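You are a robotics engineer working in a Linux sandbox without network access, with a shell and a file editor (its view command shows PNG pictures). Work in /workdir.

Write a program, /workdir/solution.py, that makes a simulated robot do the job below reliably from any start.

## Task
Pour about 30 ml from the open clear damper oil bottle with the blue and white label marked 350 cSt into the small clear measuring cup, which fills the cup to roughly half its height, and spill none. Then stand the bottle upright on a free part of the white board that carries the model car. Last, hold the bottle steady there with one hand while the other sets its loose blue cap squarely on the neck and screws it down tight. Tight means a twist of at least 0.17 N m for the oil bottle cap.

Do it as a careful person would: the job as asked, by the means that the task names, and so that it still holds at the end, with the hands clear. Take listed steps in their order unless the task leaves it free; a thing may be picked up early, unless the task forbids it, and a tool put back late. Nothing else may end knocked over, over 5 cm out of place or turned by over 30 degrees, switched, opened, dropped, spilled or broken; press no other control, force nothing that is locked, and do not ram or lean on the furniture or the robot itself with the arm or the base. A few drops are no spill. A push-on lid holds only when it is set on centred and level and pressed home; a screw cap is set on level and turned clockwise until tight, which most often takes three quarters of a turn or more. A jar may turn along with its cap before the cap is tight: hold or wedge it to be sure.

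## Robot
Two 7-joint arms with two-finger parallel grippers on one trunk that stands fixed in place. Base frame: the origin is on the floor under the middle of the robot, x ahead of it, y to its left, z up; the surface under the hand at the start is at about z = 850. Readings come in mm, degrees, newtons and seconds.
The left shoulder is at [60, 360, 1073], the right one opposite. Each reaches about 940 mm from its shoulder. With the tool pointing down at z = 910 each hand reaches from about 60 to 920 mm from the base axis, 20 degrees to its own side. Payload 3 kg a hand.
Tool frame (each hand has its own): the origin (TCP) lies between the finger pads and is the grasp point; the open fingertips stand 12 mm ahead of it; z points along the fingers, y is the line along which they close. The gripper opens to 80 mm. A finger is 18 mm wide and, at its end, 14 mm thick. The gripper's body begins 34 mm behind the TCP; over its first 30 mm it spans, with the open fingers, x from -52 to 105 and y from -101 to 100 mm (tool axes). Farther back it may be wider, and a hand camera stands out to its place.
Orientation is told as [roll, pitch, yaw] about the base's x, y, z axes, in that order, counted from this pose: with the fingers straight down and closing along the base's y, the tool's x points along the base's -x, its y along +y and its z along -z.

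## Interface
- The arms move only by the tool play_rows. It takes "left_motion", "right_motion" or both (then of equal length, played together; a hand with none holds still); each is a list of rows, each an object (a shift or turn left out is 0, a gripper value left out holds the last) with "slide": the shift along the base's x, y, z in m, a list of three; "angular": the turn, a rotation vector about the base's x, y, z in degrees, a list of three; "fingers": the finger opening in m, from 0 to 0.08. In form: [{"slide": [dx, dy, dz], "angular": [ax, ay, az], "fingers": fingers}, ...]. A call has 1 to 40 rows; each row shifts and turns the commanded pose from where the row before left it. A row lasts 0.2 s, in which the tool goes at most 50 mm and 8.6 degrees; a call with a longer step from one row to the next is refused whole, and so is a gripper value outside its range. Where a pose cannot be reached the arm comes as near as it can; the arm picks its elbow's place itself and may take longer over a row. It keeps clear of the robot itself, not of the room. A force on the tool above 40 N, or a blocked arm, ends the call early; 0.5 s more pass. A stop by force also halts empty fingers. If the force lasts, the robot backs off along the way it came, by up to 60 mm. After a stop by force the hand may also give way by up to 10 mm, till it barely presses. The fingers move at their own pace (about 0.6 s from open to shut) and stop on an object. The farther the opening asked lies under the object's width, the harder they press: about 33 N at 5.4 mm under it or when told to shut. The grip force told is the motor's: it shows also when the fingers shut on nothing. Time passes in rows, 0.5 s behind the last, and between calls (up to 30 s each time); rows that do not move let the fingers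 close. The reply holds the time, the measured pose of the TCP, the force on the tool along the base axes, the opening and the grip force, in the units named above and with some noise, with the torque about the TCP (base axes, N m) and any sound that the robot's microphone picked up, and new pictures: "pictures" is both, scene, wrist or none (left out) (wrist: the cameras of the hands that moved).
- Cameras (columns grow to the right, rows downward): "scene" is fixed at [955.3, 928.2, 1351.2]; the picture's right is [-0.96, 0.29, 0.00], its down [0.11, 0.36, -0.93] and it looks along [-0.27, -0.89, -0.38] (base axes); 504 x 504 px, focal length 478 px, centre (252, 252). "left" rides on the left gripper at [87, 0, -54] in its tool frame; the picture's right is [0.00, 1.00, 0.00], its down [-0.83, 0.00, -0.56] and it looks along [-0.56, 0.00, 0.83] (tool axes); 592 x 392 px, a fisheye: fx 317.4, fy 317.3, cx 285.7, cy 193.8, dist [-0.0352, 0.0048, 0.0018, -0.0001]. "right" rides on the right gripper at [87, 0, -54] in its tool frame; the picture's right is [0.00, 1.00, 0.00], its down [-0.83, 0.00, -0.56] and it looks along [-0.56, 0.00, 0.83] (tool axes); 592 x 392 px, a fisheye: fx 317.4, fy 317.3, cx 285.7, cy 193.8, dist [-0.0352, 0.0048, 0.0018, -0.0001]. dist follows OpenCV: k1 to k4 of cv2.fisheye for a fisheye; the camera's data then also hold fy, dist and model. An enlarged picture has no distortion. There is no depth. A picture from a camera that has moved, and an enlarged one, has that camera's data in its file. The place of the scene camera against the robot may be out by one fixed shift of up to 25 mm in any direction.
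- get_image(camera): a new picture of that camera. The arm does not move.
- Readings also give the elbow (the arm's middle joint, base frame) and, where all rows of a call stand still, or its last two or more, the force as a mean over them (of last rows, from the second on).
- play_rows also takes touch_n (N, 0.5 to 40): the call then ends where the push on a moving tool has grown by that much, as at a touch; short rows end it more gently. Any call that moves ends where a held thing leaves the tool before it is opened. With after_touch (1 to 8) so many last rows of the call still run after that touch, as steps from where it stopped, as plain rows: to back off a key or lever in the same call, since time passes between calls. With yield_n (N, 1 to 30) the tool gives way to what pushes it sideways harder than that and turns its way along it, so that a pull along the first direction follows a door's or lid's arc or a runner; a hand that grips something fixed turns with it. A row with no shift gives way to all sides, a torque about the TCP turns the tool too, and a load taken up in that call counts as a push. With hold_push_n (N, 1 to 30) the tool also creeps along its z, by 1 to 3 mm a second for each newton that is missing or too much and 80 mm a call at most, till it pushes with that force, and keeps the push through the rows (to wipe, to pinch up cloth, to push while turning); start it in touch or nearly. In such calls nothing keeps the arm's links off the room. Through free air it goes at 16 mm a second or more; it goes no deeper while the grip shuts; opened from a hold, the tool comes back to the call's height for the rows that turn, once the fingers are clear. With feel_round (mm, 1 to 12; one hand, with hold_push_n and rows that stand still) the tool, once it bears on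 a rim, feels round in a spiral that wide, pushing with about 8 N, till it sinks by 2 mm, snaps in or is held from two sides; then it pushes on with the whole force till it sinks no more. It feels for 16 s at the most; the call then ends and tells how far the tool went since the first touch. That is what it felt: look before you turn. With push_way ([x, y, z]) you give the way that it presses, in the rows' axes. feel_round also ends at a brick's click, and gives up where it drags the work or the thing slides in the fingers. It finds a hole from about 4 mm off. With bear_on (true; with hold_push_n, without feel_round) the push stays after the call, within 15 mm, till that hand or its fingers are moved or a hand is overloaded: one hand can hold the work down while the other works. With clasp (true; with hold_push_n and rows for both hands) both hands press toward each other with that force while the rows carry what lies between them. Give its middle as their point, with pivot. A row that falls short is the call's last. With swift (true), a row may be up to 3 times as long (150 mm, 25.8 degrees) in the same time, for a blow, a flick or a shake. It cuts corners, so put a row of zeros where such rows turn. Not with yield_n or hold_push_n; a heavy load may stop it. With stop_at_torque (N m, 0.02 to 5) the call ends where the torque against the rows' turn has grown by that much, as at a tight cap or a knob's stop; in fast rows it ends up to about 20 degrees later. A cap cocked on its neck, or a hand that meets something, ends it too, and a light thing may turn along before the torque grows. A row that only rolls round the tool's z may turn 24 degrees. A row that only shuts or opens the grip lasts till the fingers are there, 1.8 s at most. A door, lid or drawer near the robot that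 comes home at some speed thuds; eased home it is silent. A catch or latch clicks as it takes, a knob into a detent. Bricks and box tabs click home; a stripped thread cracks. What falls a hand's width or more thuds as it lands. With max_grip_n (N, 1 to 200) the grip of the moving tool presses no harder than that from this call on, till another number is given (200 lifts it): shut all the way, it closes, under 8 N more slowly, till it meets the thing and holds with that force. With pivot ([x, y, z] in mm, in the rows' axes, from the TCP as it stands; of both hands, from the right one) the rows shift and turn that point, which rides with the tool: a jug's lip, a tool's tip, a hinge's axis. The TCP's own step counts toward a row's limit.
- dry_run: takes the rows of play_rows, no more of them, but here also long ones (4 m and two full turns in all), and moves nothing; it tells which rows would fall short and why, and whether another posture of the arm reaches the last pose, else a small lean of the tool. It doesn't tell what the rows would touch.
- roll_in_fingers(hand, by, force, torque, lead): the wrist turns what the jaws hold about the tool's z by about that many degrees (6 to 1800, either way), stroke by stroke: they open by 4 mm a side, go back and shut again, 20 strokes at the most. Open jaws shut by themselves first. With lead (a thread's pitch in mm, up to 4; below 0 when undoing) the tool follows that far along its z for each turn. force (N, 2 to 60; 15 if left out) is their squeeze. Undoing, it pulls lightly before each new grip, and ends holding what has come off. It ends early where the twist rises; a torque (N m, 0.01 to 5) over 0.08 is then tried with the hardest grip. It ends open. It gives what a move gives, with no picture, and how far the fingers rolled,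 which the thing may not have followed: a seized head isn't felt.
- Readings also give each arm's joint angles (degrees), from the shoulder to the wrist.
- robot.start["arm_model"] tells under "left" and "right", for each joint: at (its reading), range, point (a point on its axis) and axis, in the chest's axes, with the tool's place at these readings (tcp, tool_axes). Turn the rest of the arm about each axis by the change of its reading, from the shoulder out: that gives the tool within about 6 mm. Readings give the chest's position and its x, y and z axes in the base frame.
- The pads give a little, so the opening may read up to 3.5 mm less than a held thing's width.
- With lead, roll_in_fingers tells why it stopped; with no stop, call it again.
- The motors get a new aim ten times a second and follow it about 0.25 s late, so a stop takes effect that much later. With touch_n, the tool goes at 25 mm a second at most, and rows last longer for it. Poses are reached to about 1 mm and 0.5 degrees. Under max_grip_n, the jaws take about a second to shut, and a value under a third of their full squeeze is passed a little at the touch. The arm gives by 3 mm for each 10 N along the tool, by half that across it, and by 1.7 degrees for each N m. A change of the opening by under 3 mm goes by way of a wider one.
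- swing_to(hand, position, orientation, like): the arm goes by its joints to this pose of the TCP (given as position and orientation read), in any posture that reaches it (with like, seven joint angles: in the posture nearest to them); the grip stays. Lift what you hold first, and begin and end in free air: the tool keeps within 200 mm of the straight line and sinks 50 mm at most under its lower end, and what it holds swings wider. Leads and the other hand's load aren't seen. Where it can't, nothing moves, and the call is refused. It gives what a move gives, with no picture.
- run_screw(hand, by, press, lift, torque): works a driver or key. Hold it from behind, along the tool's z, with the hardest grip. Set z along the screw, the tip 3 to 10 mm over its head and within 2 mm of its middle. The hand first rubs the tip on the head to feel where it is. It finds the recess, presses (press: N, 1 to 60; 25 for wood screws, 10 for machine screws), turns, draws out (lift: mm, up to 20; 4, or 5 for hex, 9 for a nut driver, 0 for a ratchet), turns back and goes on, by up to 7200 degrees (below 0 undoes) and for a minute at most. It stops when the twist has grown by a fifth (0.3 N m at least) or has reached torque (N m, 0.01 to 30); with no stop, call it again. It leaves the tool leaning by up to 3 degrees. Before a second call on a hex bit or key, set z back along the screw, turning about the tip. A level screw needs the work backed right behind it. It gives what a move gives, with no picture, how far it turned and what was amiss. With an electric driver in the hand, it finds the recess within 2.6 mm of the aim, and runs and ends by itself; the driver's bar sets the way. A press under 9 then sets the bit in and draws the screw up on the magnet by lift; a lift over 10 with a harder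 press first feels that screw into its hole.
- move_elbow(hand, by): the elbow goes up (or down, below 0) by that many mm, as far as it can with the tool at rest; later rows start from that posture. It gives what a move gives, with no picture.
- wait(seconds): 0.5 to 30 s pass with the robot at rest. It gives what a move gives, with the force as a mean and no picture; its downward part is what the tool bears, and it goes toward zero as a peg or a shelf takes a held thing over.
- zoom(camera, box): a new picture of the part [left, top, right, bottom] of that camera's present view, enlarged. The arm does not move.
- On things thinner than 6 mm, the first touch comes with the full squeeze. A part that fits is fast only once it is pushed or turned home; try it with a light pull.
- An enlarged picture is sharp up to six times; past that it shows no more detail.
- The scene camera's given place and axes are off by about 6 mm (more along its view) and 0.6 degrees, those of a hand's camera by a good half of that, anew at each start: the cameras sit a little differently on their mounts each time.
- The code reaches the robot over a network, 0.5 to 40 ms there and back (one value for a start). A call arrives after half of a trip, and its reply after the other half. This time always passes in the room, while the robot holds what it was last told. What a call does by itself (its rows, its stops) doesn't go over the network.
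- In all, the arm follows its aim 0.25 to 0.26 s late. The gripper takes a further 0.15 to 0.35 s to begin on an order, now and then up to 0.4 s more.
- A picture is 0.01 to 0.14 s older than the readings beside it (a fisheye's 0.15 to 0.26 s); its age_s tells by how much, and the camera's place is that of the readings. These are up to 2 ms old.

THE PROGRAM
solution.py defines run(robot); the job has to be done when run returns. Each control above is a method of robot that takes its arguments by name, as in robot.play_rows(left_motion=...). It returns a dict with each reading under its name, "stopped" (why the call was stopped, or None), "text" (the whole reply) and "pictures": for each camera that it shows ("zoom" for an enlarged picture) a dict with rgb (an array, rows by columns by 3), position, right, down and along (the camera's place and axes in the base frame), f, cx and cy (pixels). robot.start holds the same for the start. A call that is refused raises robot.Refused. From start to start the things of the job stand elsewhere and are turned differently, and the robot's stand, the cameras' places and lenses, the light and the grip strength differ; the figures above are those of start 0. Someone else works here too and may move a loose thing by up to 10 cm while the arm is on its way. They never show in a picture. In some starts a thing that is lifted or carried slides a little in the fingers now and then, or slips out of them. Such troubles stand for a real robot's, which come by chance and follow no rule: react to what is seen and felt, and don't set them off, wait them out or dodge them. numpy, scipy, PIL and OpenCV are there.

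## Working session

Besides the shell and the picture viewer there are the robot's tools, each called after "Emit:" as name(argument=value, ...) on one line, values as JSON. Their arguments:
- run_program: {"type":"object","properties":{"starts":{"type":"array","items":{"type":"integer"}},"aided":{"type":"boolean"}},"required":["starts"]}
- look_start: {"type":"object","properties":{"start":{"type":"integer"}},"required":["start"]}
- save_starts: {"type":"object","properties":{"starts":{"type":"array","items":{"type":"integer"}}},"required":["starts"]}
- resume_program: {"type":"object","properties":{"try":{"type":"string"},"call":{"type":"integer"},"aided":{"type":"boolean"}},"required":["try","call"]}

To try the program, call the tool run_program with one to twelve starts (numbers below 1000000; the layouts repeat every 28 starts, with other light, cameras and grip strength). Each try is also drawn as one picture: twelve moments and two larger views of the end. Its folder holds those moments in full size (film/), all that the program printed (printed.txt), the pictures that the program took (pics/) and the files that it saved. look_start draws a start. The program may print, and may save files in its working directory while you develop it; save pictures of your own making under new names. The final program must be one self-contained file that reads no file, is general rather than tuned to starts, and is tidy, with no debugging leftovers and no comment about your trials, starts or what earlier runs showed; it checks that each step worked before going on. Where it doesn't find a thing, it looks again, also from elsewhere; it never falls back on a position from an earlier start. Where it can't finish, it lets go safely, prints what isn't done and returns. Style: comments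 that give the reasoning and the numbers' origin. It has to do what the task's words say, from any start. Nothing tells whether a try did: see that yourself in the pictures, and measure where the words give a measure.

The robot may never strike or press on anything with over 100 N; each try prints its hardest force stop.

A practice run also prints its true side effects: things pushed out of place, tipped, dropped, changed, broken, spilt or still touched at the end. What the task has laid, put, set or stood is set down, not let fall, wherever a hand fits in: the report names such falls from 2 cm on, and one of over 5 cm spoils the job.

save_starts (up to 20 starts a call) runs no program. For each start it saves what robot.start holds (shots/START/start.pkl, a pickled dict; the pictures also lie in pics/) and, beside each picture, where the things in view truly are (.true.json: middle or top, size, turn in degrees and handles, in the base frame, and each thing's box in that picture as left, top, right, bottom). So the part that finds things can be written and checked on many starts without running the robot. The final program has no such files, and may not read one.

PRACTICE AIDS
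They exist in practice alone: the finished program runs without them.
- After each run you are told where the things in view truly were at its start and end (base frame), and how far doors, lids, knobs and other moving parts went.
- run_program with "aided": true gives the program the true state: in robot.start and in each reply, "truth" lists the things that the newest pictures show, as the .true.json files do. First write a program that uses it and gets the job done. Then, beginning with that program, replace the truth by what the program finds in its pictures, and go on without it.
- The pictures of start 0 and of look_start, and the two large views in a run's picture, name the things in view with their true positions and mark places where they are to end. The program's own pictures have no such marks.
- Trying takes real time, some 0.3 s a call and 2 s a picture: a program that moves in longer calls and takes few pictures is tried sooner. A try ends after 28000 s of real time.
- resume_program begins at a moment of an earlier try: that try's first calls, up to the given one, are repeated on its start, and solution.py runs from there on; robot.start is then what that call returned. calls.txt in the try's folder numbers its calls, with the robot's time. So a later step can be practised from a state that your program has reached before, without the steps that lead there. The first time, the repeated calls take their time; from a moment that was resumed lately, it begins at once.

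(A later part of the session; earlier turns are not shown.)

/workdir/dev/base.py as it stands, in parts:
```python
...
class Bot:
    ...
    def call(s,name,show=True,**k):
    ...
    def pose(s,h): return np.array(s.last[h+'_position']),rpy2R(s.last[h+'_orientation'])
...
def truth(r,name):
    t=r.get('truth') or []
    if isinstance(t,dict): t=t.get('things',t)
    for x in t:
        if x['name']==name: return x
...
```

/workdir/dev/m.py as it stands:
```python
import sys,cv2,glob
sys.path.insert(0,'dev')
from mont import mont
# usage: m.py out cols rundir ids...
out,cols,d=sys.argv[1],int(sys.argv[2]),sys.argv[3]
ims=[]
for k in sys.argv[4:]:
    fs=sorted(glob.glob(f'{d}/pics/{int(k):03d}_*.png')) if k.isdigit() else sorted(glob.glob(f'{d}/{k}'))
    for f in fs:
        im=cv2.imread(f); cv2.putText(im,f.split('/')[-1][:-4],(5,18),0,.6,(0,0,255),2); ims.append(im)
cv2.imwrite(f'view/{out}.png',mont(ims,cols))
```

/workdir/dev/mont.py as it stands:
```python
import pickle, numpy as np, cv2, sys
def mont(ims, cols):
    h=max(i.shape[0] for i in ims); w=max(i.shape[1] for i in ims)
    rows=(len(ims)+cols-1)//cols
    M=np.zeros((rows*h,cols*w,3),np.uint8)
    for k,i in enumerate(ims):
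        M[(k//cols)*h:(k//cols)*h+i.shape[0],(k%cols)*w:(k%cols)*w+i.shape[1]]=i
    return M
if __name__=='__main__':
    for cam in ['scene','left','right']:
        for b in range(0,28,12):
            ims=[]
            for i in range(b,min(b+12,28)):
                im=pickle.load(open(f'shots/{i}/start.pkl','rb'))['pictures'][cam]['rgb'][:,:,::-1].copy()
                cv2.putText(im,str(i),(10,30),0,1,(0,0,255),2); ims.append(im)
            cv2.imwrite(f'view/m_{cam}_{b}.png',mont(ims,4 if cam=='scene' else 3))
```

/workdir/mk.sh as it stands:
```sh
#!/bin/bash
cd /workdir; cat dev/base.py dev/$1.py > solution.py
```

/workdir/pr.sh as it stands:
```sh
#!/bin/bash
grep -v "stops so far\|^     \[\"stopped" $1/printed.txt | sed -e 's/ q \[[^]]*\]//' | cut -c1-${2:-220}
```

Emit:
resume_program(try="009_start0", call=189, aided=true)

```text
start 0: the program ran to its end; ended at 299 s after 53 calls; force stops 0; side effects: none; picture: runs/011_start0/film.png
truly, at the start (base frame, mm): damper oil bottle middle [539.0, -17.0, 905.0], turned -8.0 degrees; measuring cup middle [693.0, 359.0, 882.0], turned -15.0 degrees; set-up board middle [908.0, 50.0, 860.0], turned -90.0 degrees; oil bottle cap middle [680.0, -170.0, 861.0], turned -90.0 degrees; wheel hub middle [749.0, 4.0, 904.0], turned to 0.0 degrees (shut 0.0, open 360.0); spur gear middle [760.0, -254.0, 859.0], turned -90.0 degrees; rear axle middle [749.0, 42.0, 904.0], turned to 0.0 degrees (shut 0.0, open 360.0); parts tray middle [760.0, -280.0, 863.0], turned -90.0 degrees; spur gear middle [760.0, -304.0, 859.0], turned -90.0 degrees
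truly, at the end (base frame, mm): damper oil bottle middle [730.0, -63.0, 922.0], turned -30.0 degrees; measuring cup middle [693.0, 359.0, 882.0], turned -15.0 degrees; set-up board middle [908.0, 50.0, 860.0], turned -90.0 degrees; oil bottle cap middle [730.0, -63.0, 973.0], turned 49.0 degrees; wheel hub middle [749.0, 4.0, 904.0], turned to 0.0 degrees (shut 0.0, open 360.0); pinion gear middle [771.0, 17.0, 907.0], turned to -0.0 degrees (shut 0.0, open 360.0); rear axle middle [749.0, 42.0, 904.0], turned to 0.0 degrees (shut 0.0, open 360.0); car stand middle [840.0, 56.0, 877.0], turned -90.0 degrees; model car chassis middle [873.0, 50.0, 918.0], turned -90.0 degrees; plus battery plug middle [822.0, 85.0, 913.0], turned -69.0 degrees; minus battery plug middle [829.0, 80.0, 891.0], turned -127.0 degrees; minus battery lead middle [851.0, 69.0, 903.0]; plus battery lead middle [853.0, 78.0, 914.0]; spur gear middle [760.0, -254.0, 859.0], turned -90.0 degrees; parts tray middle [760.0, -280.0, 863.0], turned -90.0 degrees; tie rod middle [934.0, 33.0, 914.0], turned to -0.0 degrees (shut -15.0, open 15.0)
truly, parts that move: wheel hub turns from 0 (shut) to 360 (open) degrees: 0 at the start, 0 to 0 on the way, 0 at the end; rear axle turns from 0 (shut) to 360 (open) degrees: 0 at the start, 0 to 0 on the way, 0 at the end; pinion gear turns from 0 (shut) to 360 (open) degrees: -0 at the start, -0 to -0 on the way, -0 at the end; tie rod turns from -15 (shut) to 15 (open) degrees: -0 at the start, -0 to -0 on the way, -0 at the end; tie rod turns from -15 (shut) to 15 (open) degrees: 0 at the start, 0 to 0 on the way, 0 at the end; tie rod turns from -15 (shut) to 15 (open) degrees: -0 at the start, -0 to -0 on the way, -0 at the end; servo arm turns from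 -8 (shut) to 8 (open) degrees: 0 at the start, 0 to 0 on the way, 0 at the end
.2, 1.0, 0.0] T [0.0, 0.0, -0.06] o 36.1 0.0 STOP None
41 play_rows right t 291.2 [728.8, -63.7, 971.7] [-0.2, 0.2, 54.8] q [17.1, 38.9, 9.4, 76.7, -6.8, 65.0, -27.5] F [0.6, -0.5, 0.1] T [0.01, 0.02, 0.0] o 25.0 33.2 STOP None
    T {'name': 'damper oil bottle', 'centre': [730.0, -63.0, 922.0], 'size': [37.0, 37.0, 110.0], 'yaw': -30.0, 'tilt': 0, 'foot_top_z': [867.0, 977.0]} {'name': 'oil bottle cap', 'centre': [729.0, -63.0, 973.0], 'size': [26.0, 26.0, 16.0], 'yaw': 71.0, 'tilt': 0, 'foot_top_z': [965.0, 981.0]}
43 play_rows right t 293.1 [728.8, -63.4, 971.5] [0.0, 0.1, 32.8] q [19.6, 38.7, 5.9, 76.7, -4.1, 64.8, -6.8] F [-0.4, -0.6, 0.9] T [-0.04, 0.04, -0.15] o 25.0 33.3 STOP stopped in row 5 (right hand): the torque grew by the amount asked; the commanded pose is now the measured one
     ['stopped in row 5 (right hand): the torque grew by the amount asked; the commanded pose is now the measured one']
44 wait right t 294.6 [728.9, -63.5, 971.5] [0.0, 0.1, 32.8] q [19.6, 38.7, 5.9, 76.7, -4.1, 64.8, -6.8] F [0.1, -0.3, -0.2] T [0.0, 0.02, -0.17] o 25.0 33.2 STOP None
    T {'name': 'damper oil bottle', 'centre': [730.0, -63.0, 922.0], 'size': [37.0, 37.0, 110.0], 'yaw': -30.0, 'tilt': 0, 'foot_top_z': [867.0, 977.0]} {'name': 'oil bottle cap', 'centre': [730.0, -63.0, 973.0], 'size': [26.0, 26.0, 16.0], 'yaw': 49.0, 'tilt': 0, 'foot_top_z': [965.0, 981.0]}
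47 play_rows right t 295.9 [728.9, -63.6, 971.4] [0.0, 0.1, 33.1] q [19.5, 38.8, 6.0, 76.7, -4.1, 64.8, -7.1] F [-0.7, 0.7, 0.6] T [0.0, 0.03, 0.01] o 50.0 0.0 STOP None
48 play_rows right t 297.6 [728.7, -64.0, 1030.9] [0.0, 0.1, 33.1] q [19.5, 36.3, 6.2, 72.0, -3.9, 72.0, -7.4] F [0.1, 0.2, -1.6] T [0.04, 0.03, -0.01] o 50.0 0.0 STOP None
    T {'name': 'damper oil bottle', 'centre': [730.0, -63.0, 922.0], 'size': [37.0, 37.0, 110.0], 'yaw': -30.0, 'tilt': 0, 'foot_top_z': [867.0, 977.0]} {'name': 'oil bottle cap', 'centre': [730.0, -63.0, 973.0], 'size': [26.0, 26.0, 16.0], 'yaw': 49.0, 'tilt': 0, 'foot_top_z': [965.0, 981.0]}
51 play_rows left t 299.1 [723.6, -64.9, 918.7] [121.5, 90.0, -43.9] q [50.4, 50.7, -9.5, 86.4, -109.5, 64.4, -36.8] F [-0.1, -0.3, 0.0] T [-0.03, 0.02, 0.02] o 79.7 0.0 STOP None
    T {'name': 'damper oil bottle', 'centre': [730.0, -63.0, 922.0], 'size': [37.0, 37.0, 110.0], 'yaw': -30.0, 'tilt': 0, 'foot_top_z': [867.0, 977.0]} {'name': 'oil bottle cap', 'centre': [730.0, -63.0, 973.0], 'size': [26.0, 26.0, 16.0], 'yaw': 49.0, 'tilt': 0, 'foot_top_z': [965.0, 981.0]}
```

```bash
cd /workdir; ./pr.sh runs/011_start0 400 | sed -e "s/'name': //g; s/'size': \[[^]]*\],//g"; python dev/m.py scr 4 runs/011_start0 'pics/2*zoom.png' 'pics/19*zoom.png'; ls runs/011_start0/pics | tail -40
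```

```text
2 wait right t 251.9 [725.0, -66.0, 1000.1] [-0.1, 0.0, 49.9] F [1.0, 0.2, 0.0] T [-0.02, 0.0, -0.02] o 24.7 33.1 STOP None
    T {'damper oil bottle', 'centre': [730.0, -63.0, 922.0],  'yaw': -30.0, 'tilt': 0, 'foot_top_z': [867.0, 977.0]} {'oil bottle cap', 'centre': [725.0, -65.0, 993.0],  'yaw': -55.0, 'tilt': 0, 'foot_top_z': [985.0, 1001.0]}
5 play_rows right t 253.2 [730.3, -64.2, 999.4] [-0.1, 0.0, 54.9] F [-0.1, 0.4, -0.1] T [0.0, 0.0, 0.0] o 24.7 32.8 STOP None
6 wait right t 254.7 [730.2, -64.2, 999.5] [-0.1, 0.0, 54.9] F [0.8, -0.1, 0.4] T [0.0, 0.03, -0.02] o 24.7 33.1 STOP None
    T {'damper oil bottle', 'centre': [730.0, -63.0, 922.0],  'yaw': -30.0, 'tilt': 0, 'foot_top_z': [867.0, 977.0]} {'oil bottle cap', 'centre': [731.0, -64.0, 992.0],  'yaw': -50.0, 'tilt': 0, 'foot_top_z': [984.0, 1000.0]}
9 play_rows right t 259.3 [729.5, -63.8, 982.2] [-0.1, -0.1, 54.9] F [0.9, 0.0, 1.0] T [0.02, -0.01, -0.02] o 24.7 32.6 STOP stopped in row 20 (right hand): the force on the tool changed by as much as was asked; the commanded pose now lies on the row's line, as far along as the tool got
10 wait right t 260.9 [729.5, -63.8, 982.2] [-0.1, -0.1, 54.9] F [1.6, -0.2, 0.3] T [0.01, 0.0, 0.01] o 24.7 32.6 STOP None
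    T {'damper oil bottle', 'centre': [730.0, -63.0, 922.0],  'yaw': -30.0, 'tilt': 0, 'foot_top_z': [867.0, 977.0]} {'oil bottle cap', 'centre': [730.0, -63.0, 975.0],  'yaw': -50.0, 'tilt': 0, 'foot_top_z': [967.0, 983.0]}
13 play_rows right t 263.1 [729.4, -63.6, 982.1] [-0.2, -0.1, 54.9] F [-0.5, -0.3, 6.2] T [-0.04, 0.04, 0.01] o 24.7 32.7 STOP None
    T {'damper oil bottle', 'centre': [730.0, -63.0, 922.0],  'yaw': -30.0, 'tilt': 0, 'foot_top_z': [867.0, 977.0]} {'oil bottle cap', 'centre': [730.0, -63.0, 975.0],  'yaw': -50.0, 'tilt': 0, 'foot_top_z': [967.0, 983.0]}
16 play_rows right t 266.9 [728.9, -63.3, 981.4] [0.2, -0.1, -24.7] F [1.6, 0.5, 3.5] T [0.02, 0.02, 0.03] o 24.7 32.9 STOP None
17 wait right t 268.5 [729.0, -63.1, 981.4] [0.1, -0.1, -24.7] F [1.4, 1.0, 3.5] T [-0.03, 0.06, 0.01] o 24.7 33.2 STOP None
    T {'damper oil bottle', 'centre': [730.0, -63.0, 922.0],  'yaw': -30.0, 'tilt': 0, 'foot_top_z': [867.0, 977.0]} {'oil bottle cap', 'centre': [730.0, -63.0, 975.0],  'yaw': -129.0, 'tilt': 0, 'foot_top_z': [966.0, 983.0]}
20 play_rows right t 270.0 [728.8, -63.3, 978.8] [0.1, -0.1, -24.7] F [-0.6, -0.4, 0.3] T [0.01, 0.01, 0.04] o 35.7 0.0 STOP None
    T {'damper oil bottle', 'centre': [730.0, -63.0, 922.0],  'yaw': -30.0, 'tilt': 0, 'foot_top_z': [867.0, 977.0]} {'oil bottle cap', 'centre': [730.0, -63.0, 975.0],  'yaw': -129.0, 'tilt': 0, 'foot_top_z': [967.0, 983.0]}
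22 play_rows right t 271.4 [729.0, -63.2, 979.1] [-0.2, -0.1, 55.3] F [0.1, 0.4, 1.9] T [0.0, 0.0, -0.03] o 35.7 0.0 STOP None
23 play_rows right t 272.6 [729.5, -63.4, 979.0] [-0.1, -0.1, 54.6] F [0.3, 0.0, 0.8] T [0.03, 0.02, 0.04] o 24.7 33.4 STOP None
    T {'damper oil bottle', 'centre': [730.0, -63.0, 922.0],  'yaw': -30.0, 'tilt': 0, 'foot_top_z': [867.0, 977.0]} {'oil bottle cap', 'centre': [730.0, -63.0, 975.0],  'yaw': -129.0, 'tilt': 0, 'foot_top_z': [967.0, 983.0]}
25 play_rows right t 276.4 [729.3, -62.7, 978.1] [0.0, -0.1, -25.4] F [0.8, -0.2, 3.5] T [0.0, 0.01, 0.04] o 24.7 33.0 STOP None
26 wait right t 277.9 [729.3, -62.8, 978.1] [0.0, -0.1, -25.4] F [-0.1, -1.2, 3.5] T [-0.01, -0.01, 0.01] o 24.7 33.1 STOP None
    T {'damper oil bottle', 'centre': [730.0, -63.0, 922.0],  'yaw': -30.0, 'tilt': 0, 'foot_top_z': [867.0, 977.0]} {'oil bottle cap', 'centre': [730.0, -63.0, 974.0],  'yaw': 151.0, 'tilt': 0, 'foot_top_z': [966.0, 982.0]}
29 play_rows right t 279.1 [728.8, -62.8, 975.5] [0.0, -0.1, -25.4] F [0.1, -0.6, -0.2] T [0.01, 0.02, -0.01] o 35.7 0.1 STOP None
    T {'damper oil bottle', 'centre': [730.0, -63.0, 922.0],  'yaw': -30.0, 'tilt': 0, 'foot_top_z': [867.0, 977.0]} {'oil bottle cap', 'centre': [730.0, -63.0, 974.0],  'yaw': 151.0, 'tilt': 0, 'foot_top_z': [966.0, 982.0]}
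31 play_rows right t 280.7 [728.9, -63.3, 974.3] [-0.3, 0.3, 55.6] F [0.0, 0.9, 0.3] T [0.0, 0.0, 0.0] o 35.7 0.1 STOP None
32 play_rows right t 281.7 [729.1, -63.7, 975.4] [-0.3, 0.2, 55.0] F [0.4, -0.4, 0.4] T [0.0, 0.0, -0.01] o 24.9 33.5 STOP None
    T {'damper oil bottle', 'centre': [730.0, -63.0, 922.0],  'yaw': -30.0, 'tilt': 0, 'foot_top_z': [867.0, 977.0]} {'oil bottle cap', 'centre': [729.0, -63.0, 974.0],  'yaw': 151.0, 'tilt': 0, 'foot_top_z': [966.0, 982.0]}
34 play_rows right t 285.5 [729.4, -62.7, 974.5] [0.1, 0.1, -24.6] F [-0.6, -1.3, 5.8] T [-0.06, 0.03, -0.03] o 24.9 33.1 STOP None
35 wait right t 287.0 [729.4, -62.7, 974.5] [0.1, 0.0, -24.6] F [-1.2, -2.3, 5.4] T [-0.02, 0.09, 0.03] o 24.9 33.0 STOP None
    T {'damper oil bottle', 'centre': [730.0, -63.0, 922.0],  'yaw': -30.0, 'tilt': 0, 'foot_top_z': [867.0, 977.0]} {'oil bottle cap', 'centre': [730.0, -63.0, 973.0],  'yaw': 71.0, 'tilt': 0, 'foot_top_z': [965.0, 981.0]}
38 play_rows right t 288.7 [729.3, -62.7, 974.5] [0.1, 0.1, -24.5] F [0.5, 0.2, 0.0] T [0.0, 0.02, 0.05] o 36.1 0.0 STOP None
    T {'damper oil bottle', 'centre': [730.0, -63.0, 922.0],  'yaw': -30.0, 'tilt': 0, 'foot_top_z': [867.0, 977.0]} {'oil bottle cap', 'centre': [730.0, -63.0, 973.0],  'yaw': 71.0, 'tilt': 0, 'foot_top_z': [965.0, 981.0]}
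40 play_rows right t 290.1 [728.6, -63.5, 971.7] [-0.2, 0.2, 55.4] F [0.2, 1.0, 0.0] T [0.0, 0.0, -0.06] o 36.1 0.0 STOP None
41 play_rows right t 291.2 [728.8, -63.7, 971.7] [-0.2, 0.2, 54.8] F [0.6, -0.5, 0.1] T [0.01, 0.02, 0.0] o 25.0 33.2 STOP None
    T {'damper oil bottle', 'centre': [730.0, -63.0, 922.0],  'yaw': -30.0, 'tilt': 0, 'foot_top_z': [867.0, 977.0]} {'oil bottle cap', 'centre': [729.0, -63.0, 973.0],  'yaw': 71.0, 'tilt': 0, 'foot_top_z': [965.0, 981.0]}
43 play_rows right t 293.1 [728.8, -63.4, 971.5] [0.0, 0.1, 32.8] F [-0.4, -0.6, 0.9] T [-0.04, 0.04, -0.15] o 25.0 33.3 STOP stopped in row 5 (right hand): the torque grew by the amount asked; the commanded pose is now the measured one
     ['stopped in row 5 (right hand): the torque grew by the amount asked; the commanded pose is now the measured one']
44 wait right t 294.6 [728.9, -63.5, 971.5] [0.0, 0.1, 32.8] F [0.1, -0.3, -0.2] T [0.0, 0.02, -0.17] o 25.0 33.2 STOP None
    T {'damper oil bottle', 'centre': [730.0, -63.0, 922.0],  'yaw': -30.0, 'tilt': 0, 'foot_top_z': [867.0, 977.0]} {'oil bottle cap', 'centre': [730.0, -63.0, 973.0],  'yaw': 49.0, 'tilt': 0, 'foot_top_z': [965.0, 981.0]}
47 play_rows right t 295.9 [728.9, -63.6, 971.4] [0.0, 0.1, 33.1] F [-0.7, 0.7, 0.6] T [0.0, 0.03, 0.01] o 50.0 0.0 STOP None
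48 play_rows right t 297.6 [728.7, -64.0, 1030.9] [0.0, 0.1, 33.1] F [0.1, 0.2, -1.6] T [0.04, 0.03, -0.01] o 50.0 0.0 STOP None
    T {'damper oil bottle', 'centre': [730.0, -63.0, 922.0],  'yaw': -30.0, 'tilt': 0, 'foot_top_z': [867.0, 977.0]} {'oil bottle cap', 'centre': [730.0, -63.0, 973.0],  'yaw': 49.0, 'tilt': 0, 'foot_top_z': [965.0, 981.0]}
51 play_rows left t 299.1 [723.6, -64.9, 918.7] [121.5, 90.0, -43.9] F [-0.1, -0.3, 0.0] T [-0.03, 0.02, 0.02] o 79.7 0.0 STOP None
    T {'damper oil bottle', 'centre': [730.0, -63.0, 922.0],  'yaw': -30.0, 'tilt': 0, 'foot_top_z': [867.0, 977.0]} {'oil bottle cap', 'centre': [730.0, -63.0, 973.0],  'yaw': 49.0, 'tilt': 0, 'foot_top_z': [965.0, 981.0]}
234_left.json
234_left.png
235_zoom.json
235_zoom.png
239_left.json
239_left.png
240_zoom.json
240_zoom.png
242_left.json
242_left.png
245_left.json
245_left.png
248_left.json
248_left.png
249_zoom.json
249_zoom.png
251_left.json
251_left.png
255_left.json
255_left.png
258_left.json
258_left.png
259_zoom.json
259_zoom.png
261_left.json
261_left.png
264_left.json
264_left.png
267_left.json
267_left.png
268_zoom.json
268_zoom.png
272_left.json
272_left.png
273_zoom.json
273_zoom.png
275_left.json
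275_left.png
276_zoom.json
276_zoom.png
```

```bash
cd /workdir; grep -n "" runs/011_start0/calls.txt | tail -60 | head -60 | awk '{printf "%s | ", $0}'; cat > dev/e9.py <<'EOF'
def run(robot):
    b=Bot(robot)
    def tr(z=False):
        r=b.call('get_image',camera='left',show=False); B,C=truth(r,'damper oil bottle'),truth(r,'oil bottle cap')
        print('    T',B['centre'],B['yaw'],C['centre'],C['yaw'],C['tilt'])
    b.call('wait',seconds=2); tr()
    b.cmd['right']=b.pose('right')
    for k in range(26):
        r=b.call('play_rows',right_motion=[{'angular':[0,0,-1.5 if k<20 else -3]}]+[{}]*6,show=False)
        print(r['right_orientation'],r['right_torque'],r['left_torque'],r['right_ft_force'],[l for l in r['text'].split('\n') if not l.startswith(('time_s','left_','right_','chest','left joints','right joints'))])
        if k%3==2: tr()
EOF
./mk.sh e9
```

```text
183:183 246.0 s play_rows | 184:184 247.6 s play_rows | 185:185 250.1 s play_rows | 186:186 250.2 s get_image | 187:187 250.2 s zoom | 188:188 250.2 s get_image | 189:189 250.3 s zoom | 190:190 250.3 s get_image | 191:191 251.9 s wait | 192:192 251.9 s get_image | 193:193 252.0 s zoom | 194:194 253.2 s play_rows | 195:195 254.7 s wait | 196:196 254.7 s get_image | 197:197 254.8 s zoom | 198:198 259.3 s play_rows | 199:199 260.9 s wait | 200:200 260.9 s get_image | 201:201 260.9 s zoom | 202:202 263.1 s play_rows | 203:203 263.1 s get_image | 204:204 263.2 s zoom | 205:205 266.9 s play_rows | 206:206 268.5 s wait | 207:207 268.5 s get_image | 208:208 268.6 s zoom | 209:209 270.0 s play_rows | 210:210 270.1 s get_image | 211:211 271.4 s play_rows | 212:212 272.6 s play_rows | 213:213 272.6 s get_image | 214:214 276.4 s play_rows | 215:215 277.9 s wait | 216:216 277.9 s get_image | 217:217 278.0 s zoom | 218:218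 279.1 s play_rows | 219:219 279.2 s get_image | 220:220 280.7 s play_rows | 221:221 281.7 s play_rows | 222:222 281.7 s get_image | 223:223 285.5 s play_rows | 224:224 287.0 s wait | 225:225 287.1 s get_image | 226:226 287.1 s zoom | 227:227 288.7 s play_rows | 228:228 288.7 s get_image | 229:229 290.1 s play_rows | 230:230 291.2 s play_rows | 231:231 291.2 s get_image | 232:232 293.1 s play_rows | 233:233 294.6 s wait | 234:234 294.7 s get_image | 235:235 294.7 s zoom | 236:236 295.9 s play_rows | 237:237 297.6 s play_rows | 238:238 297.7 s get_image | 239:239 297.7 s zoom | 240:240 299.1 s play_rows | 241:241 299.1 s get_image | 242:242 299.2 s zoom | 
```

View /workdir/view/scr.png

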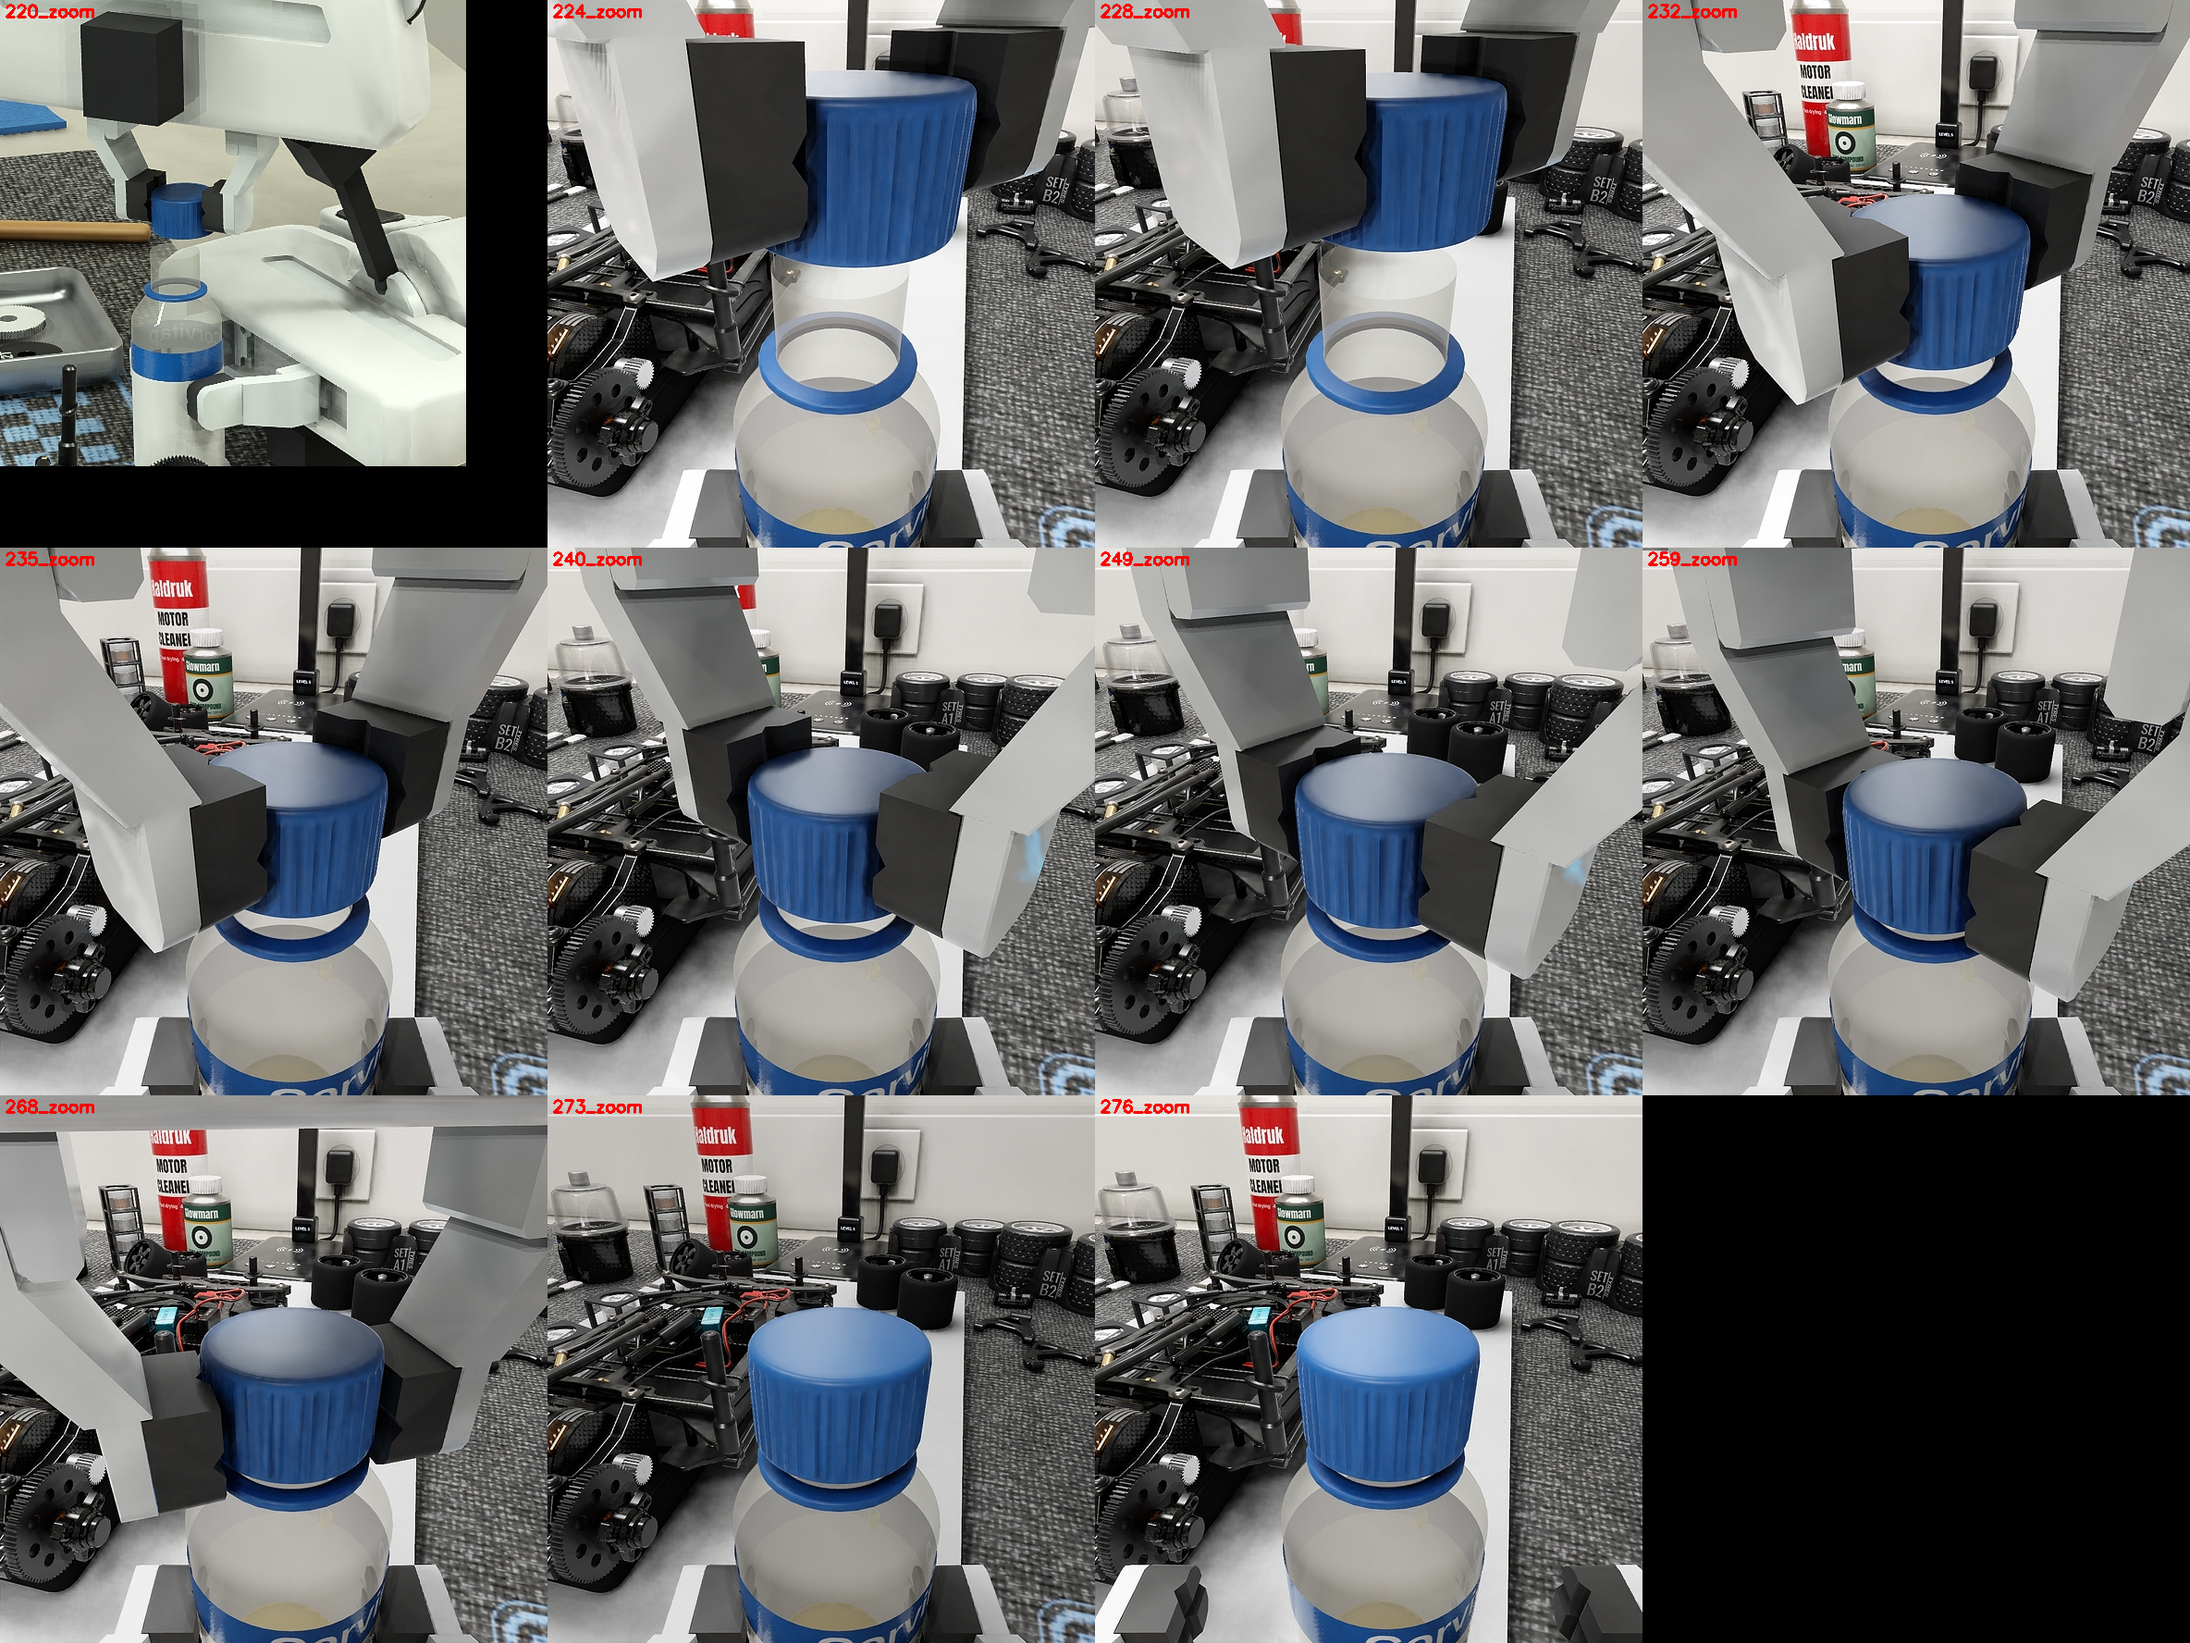

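Emit:
resume_program(try="011_start0", call=231, aided=true)

```text
start 0: the program ran to its end; ended at 346 s after 36 calls; force stops 0; side effects: oil is still touched; oil/cap is still touched; picture: runs/012_start0/film.png
truly, at the start (base frame, mm): damper oil bottle middle [539.0, -17.0, 905.0], turned -8.0 degrees; measuring cup middle [693.0, 359.0, 882.0], turned -15.0 degrees; set-up board middle [908.0, 50.0, 860.0], turned -90.0 degrees; oil bottle cap middle [680.0, -170.0, 861.0], turned -90.0 degrees; wheel hub middle [749.0, 4.0, 904.0], turned to 0.0 degrees (shut 0.0, open 360.0); spur gear middle [760.0, -254.0, 859.0], turned -90.0 degrees; rear axle middle [749.0, 42.0, 904.0], turned to 0.0 degrees (shut 0.0, open 360.0); parts tray middle [760.0, -280.0, 863.0], turned -90.0 degrees; spur gear middle [760.0, -304.0, 859.0], turned -90.0 degrees
truly, at the end (base frame, mm): damper oil bottle middle [729.0, -64.0, 922.0], turned -31.0 degrees; measuring cup middle [693.0, 359.0, 882.0], turned -15.0 degrees; set-up board middle [908.0, 50.0, 860.0], turned -90.0 degrees; oil bottle cap middle [729.0, -63.0, 973.0], turned 38.0 degrees; wheel hub middle [749.0, 4.0, 904.0], turned to 0.0 degrees (shut 0.0, open 360.0); pinion gear middle [771.0, 17.0, 907.0], turned to -0.0 degrees (shut 0.0, open 360.0); rear axle middle [749.0, 42.0, 904.0], turned to 0.0 degrees (shut 0.0, open 360.0); car stand middle [840.0, 56.0, 877.0], turned -90.0 degrees; model car chassis middle [873.0, 50.0, 918.0], turned -90.0 degrees; plus battery plug middle [822.0, 85.0, 913.0], turned -69.0 degrees; plus battery lead middle [853.0, 78.0, 914.0]; spur gear middle [760.0, -254.0, 859.0], turned -90.0 degrees; parts tray middle [760.0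, -280.0, 863.0], turned -90.0 degrees; tie rod middle [934.0, 33.0, 914.0], turned to -0.0 degrees (shut -15.0, open 15.0); tie rod middle [918.0, 71.0, 916.0], turned to 0.0 degrees (shut -15.0, open 15.0); steering knuckle middle [957.0, -1.0, 900.0], turned to 0.0 degrees (shut -8.0, open 95.0)
truly, parts that move: wheel hub turns from 0 (shut) to 360 (open) degrees: 0 at the start, 0 to 0 on the way, 0 at the end; rear axle turns from 0 (shut) to 360 (open) degrees: 0 at the start, 0 to 0 on the way, 0 at the end; pinion gear turns from 0 (shut) to 360 (open) degrees: -0 at the start, -0 to -0 on the way, -0 at the end; tie rod turns from -15 (shut) to 15 (open) degrees: 0 at the start, 0 to 0 on the way, 0 at the end; steering knuckle turns from -8 (shut) to 95 (open) degrees: 0 at the start, 0 to 0 on the way, 0 at the end; tie rod turns from -15 (shut) to 15 (open) degrees: -0 at the start, -0 to -0 on the way, -0 at the end; tie rod turns from -15 (shut) to 15 (open) degrees: 0 at the start, 0 to 0 on the way, 0 at the end
05] [0.3, 0.3, -0.8] []
[-0.1, 0.3, 52.1] [0.03, 0.01, 0.03] [-0.04, -0.03, 0.0] [-0.3, 0.4, 0.0] []
[0.0, 0.3, 50.4] [-0.01, -0.01, 0.04] [0.01, 0.01, -0.06] [-0.6, 0.1, 0.7] []
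    T [730.0, -63.0, 922.0] -30.0 [730.0, -63.0, 973.0] 66.0 1
[-0.3, 0.2, 49.0] [0.05, 0.13, 0.08] [-0.04, -0.04, -0.08] [-0.9, 0.2, 0.3] []
[-0.1, 0.2, 47.6] [0.05, 0.06, 0.03] [-0.03, -0.07, -0.04] [0.3, 0.6, -0.5] []
[-0.1, 0.2, 46.0] [0.04, -0.01, 0.09] [-0.02, -0.01, -0.08] [0.1, -1.2, -1.2] []
    T [730.0, -63.0, 922.0] -30.0 [729.0, -63.0, 973.0] 62.0 1
[0.1, 0.2, 44.7] [0.04, 0.04, 0.12] [0.01, 0.08, -0.1] [-2.5, 0.8, 1.0] []
[0.0, 0.2, 42.8] [0.04, 0.09, 0.12] [0.0, 0.08, -0.16] [-3.2, 0.4, 1.8] []
[-0.1, 0.2, 41.5] [0.0, 0.05, 0.14] [-0.05, 0.02, -0.15] [-1.1, -0.4, 0.7] []
    T [730.0, -63.0, 922.0] -30.0 [730.0, -63.0, 973.0] 57.0 1
[0.0, 0.2, 40.3] [-0.01, 0.02, 0.16] [-0.09, 0.01, -0.13] [-1.2, -2.1, -0.1] []
[-0.1, 0.3, 38.5] [0.0, 0.0, 0.18] [-0.13, 0.03, -0.14] [0.1, -3.3, -0.2] []
[-0.1, 0.3, 37.2] [-0.01, -0.04, 0.22] [-0.14, -0.01, -0.19] [0.7, -3.0, -0.1] []
    T [730.0, -63.0, 922.0] -30.0 [729.0, -63.0, 973.0] 53.0 1
[-0.1, 0.2, 35.8] [0.05, 0.0, 0.2] [-0.11, 0.03, -0.21] [-1.0, -2.5, 0.8] []
[-0.2, 0.2, 34.2] [0.02, -0.01, 0.24] [-0.16, -0.07, -0.26] [0.3, -1.6, -0.6] []
[-0.1, 0.1, 32.7] [0.05, 0.02, 0.26] [-0.07, -0.01, -0.24] [0.3, -1.1, -1.0] []
    T [730.0, -63.0, 922.0] -30.0 [729.0, -63.0, 973.0] 49.0 1
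[-0.1, 0.2, 31.3] [-0.01, -0.04, 0.27] [-0.11, 0.01, -0.27] [0.3, -1.4, -0.1] []
[-0.1, 0.2, 29.9] [0.04, 0.03, 0.28] [-0.07, 0.01, -0.28] [0.1, -1.2, -1.4] []
[-0.1, 0.1, 28.4] [0.02, -0.02, 0.28] [-0.11, -0.01, -0.27] [-0.7, -2.0, 0.3] []
    T [730.0, -63.0, 923.0] -30.0 [730.0, -62.0, 973.0] 45.0 0
[-0.1, 0.1, 26.7] [0.05, 0.05, 0.28] [-0.08, 0.03, -0.29] [-1.0, -0.9, -0.1] []
[-0.1, 0.1, 25.4] [0.0, 0.0, 0.24] [-0.13, 0.02, -0.3] [-0.2, -2.8, 0.7] []
[-0.1, 0.1, 22.5] [0.03, 0.02, 0.26] [-0.07, 0.01, -0.27] [-0.7, -1.2, -0.8] []
    T [730.0, -63.0, 923.0] -30.0 [730.0, -63.0, 973.0] 40.0 0
[0.0, 0.1, 19.4] [0.0, 0.0, 0.33] [-0.07, -0.03, -0.34] [-1.1, -0.9, -0.2] []
[0.0, 0.1, 16.6] [0.06, -0.02, 0.33] [-0.05, -0.06, -0.26] [0.4, -0.4, 0.4] []
[0.0, 0.0, 13.7] [-0.04, -0.05, 0.43] [0.0, -0.08, -0.41] [1.0, -0.8, -0.6] []
    T [729.0, -64.0, 922.0] -31.0 [729.0, -64.0, 973.0] 39.0 1
[-0.1, 0.0, 10.8] [-0.01, 0.02, 0.63] [-0.08, -0.08, -0.57] [1.1, -1.3, -0.1] []
[-0.1, 0.0, 7.8] [0.03, 0.02, 0.59] [-0.12, -0.14, -0.59] [2.3, -2.3, -0.8] []
```

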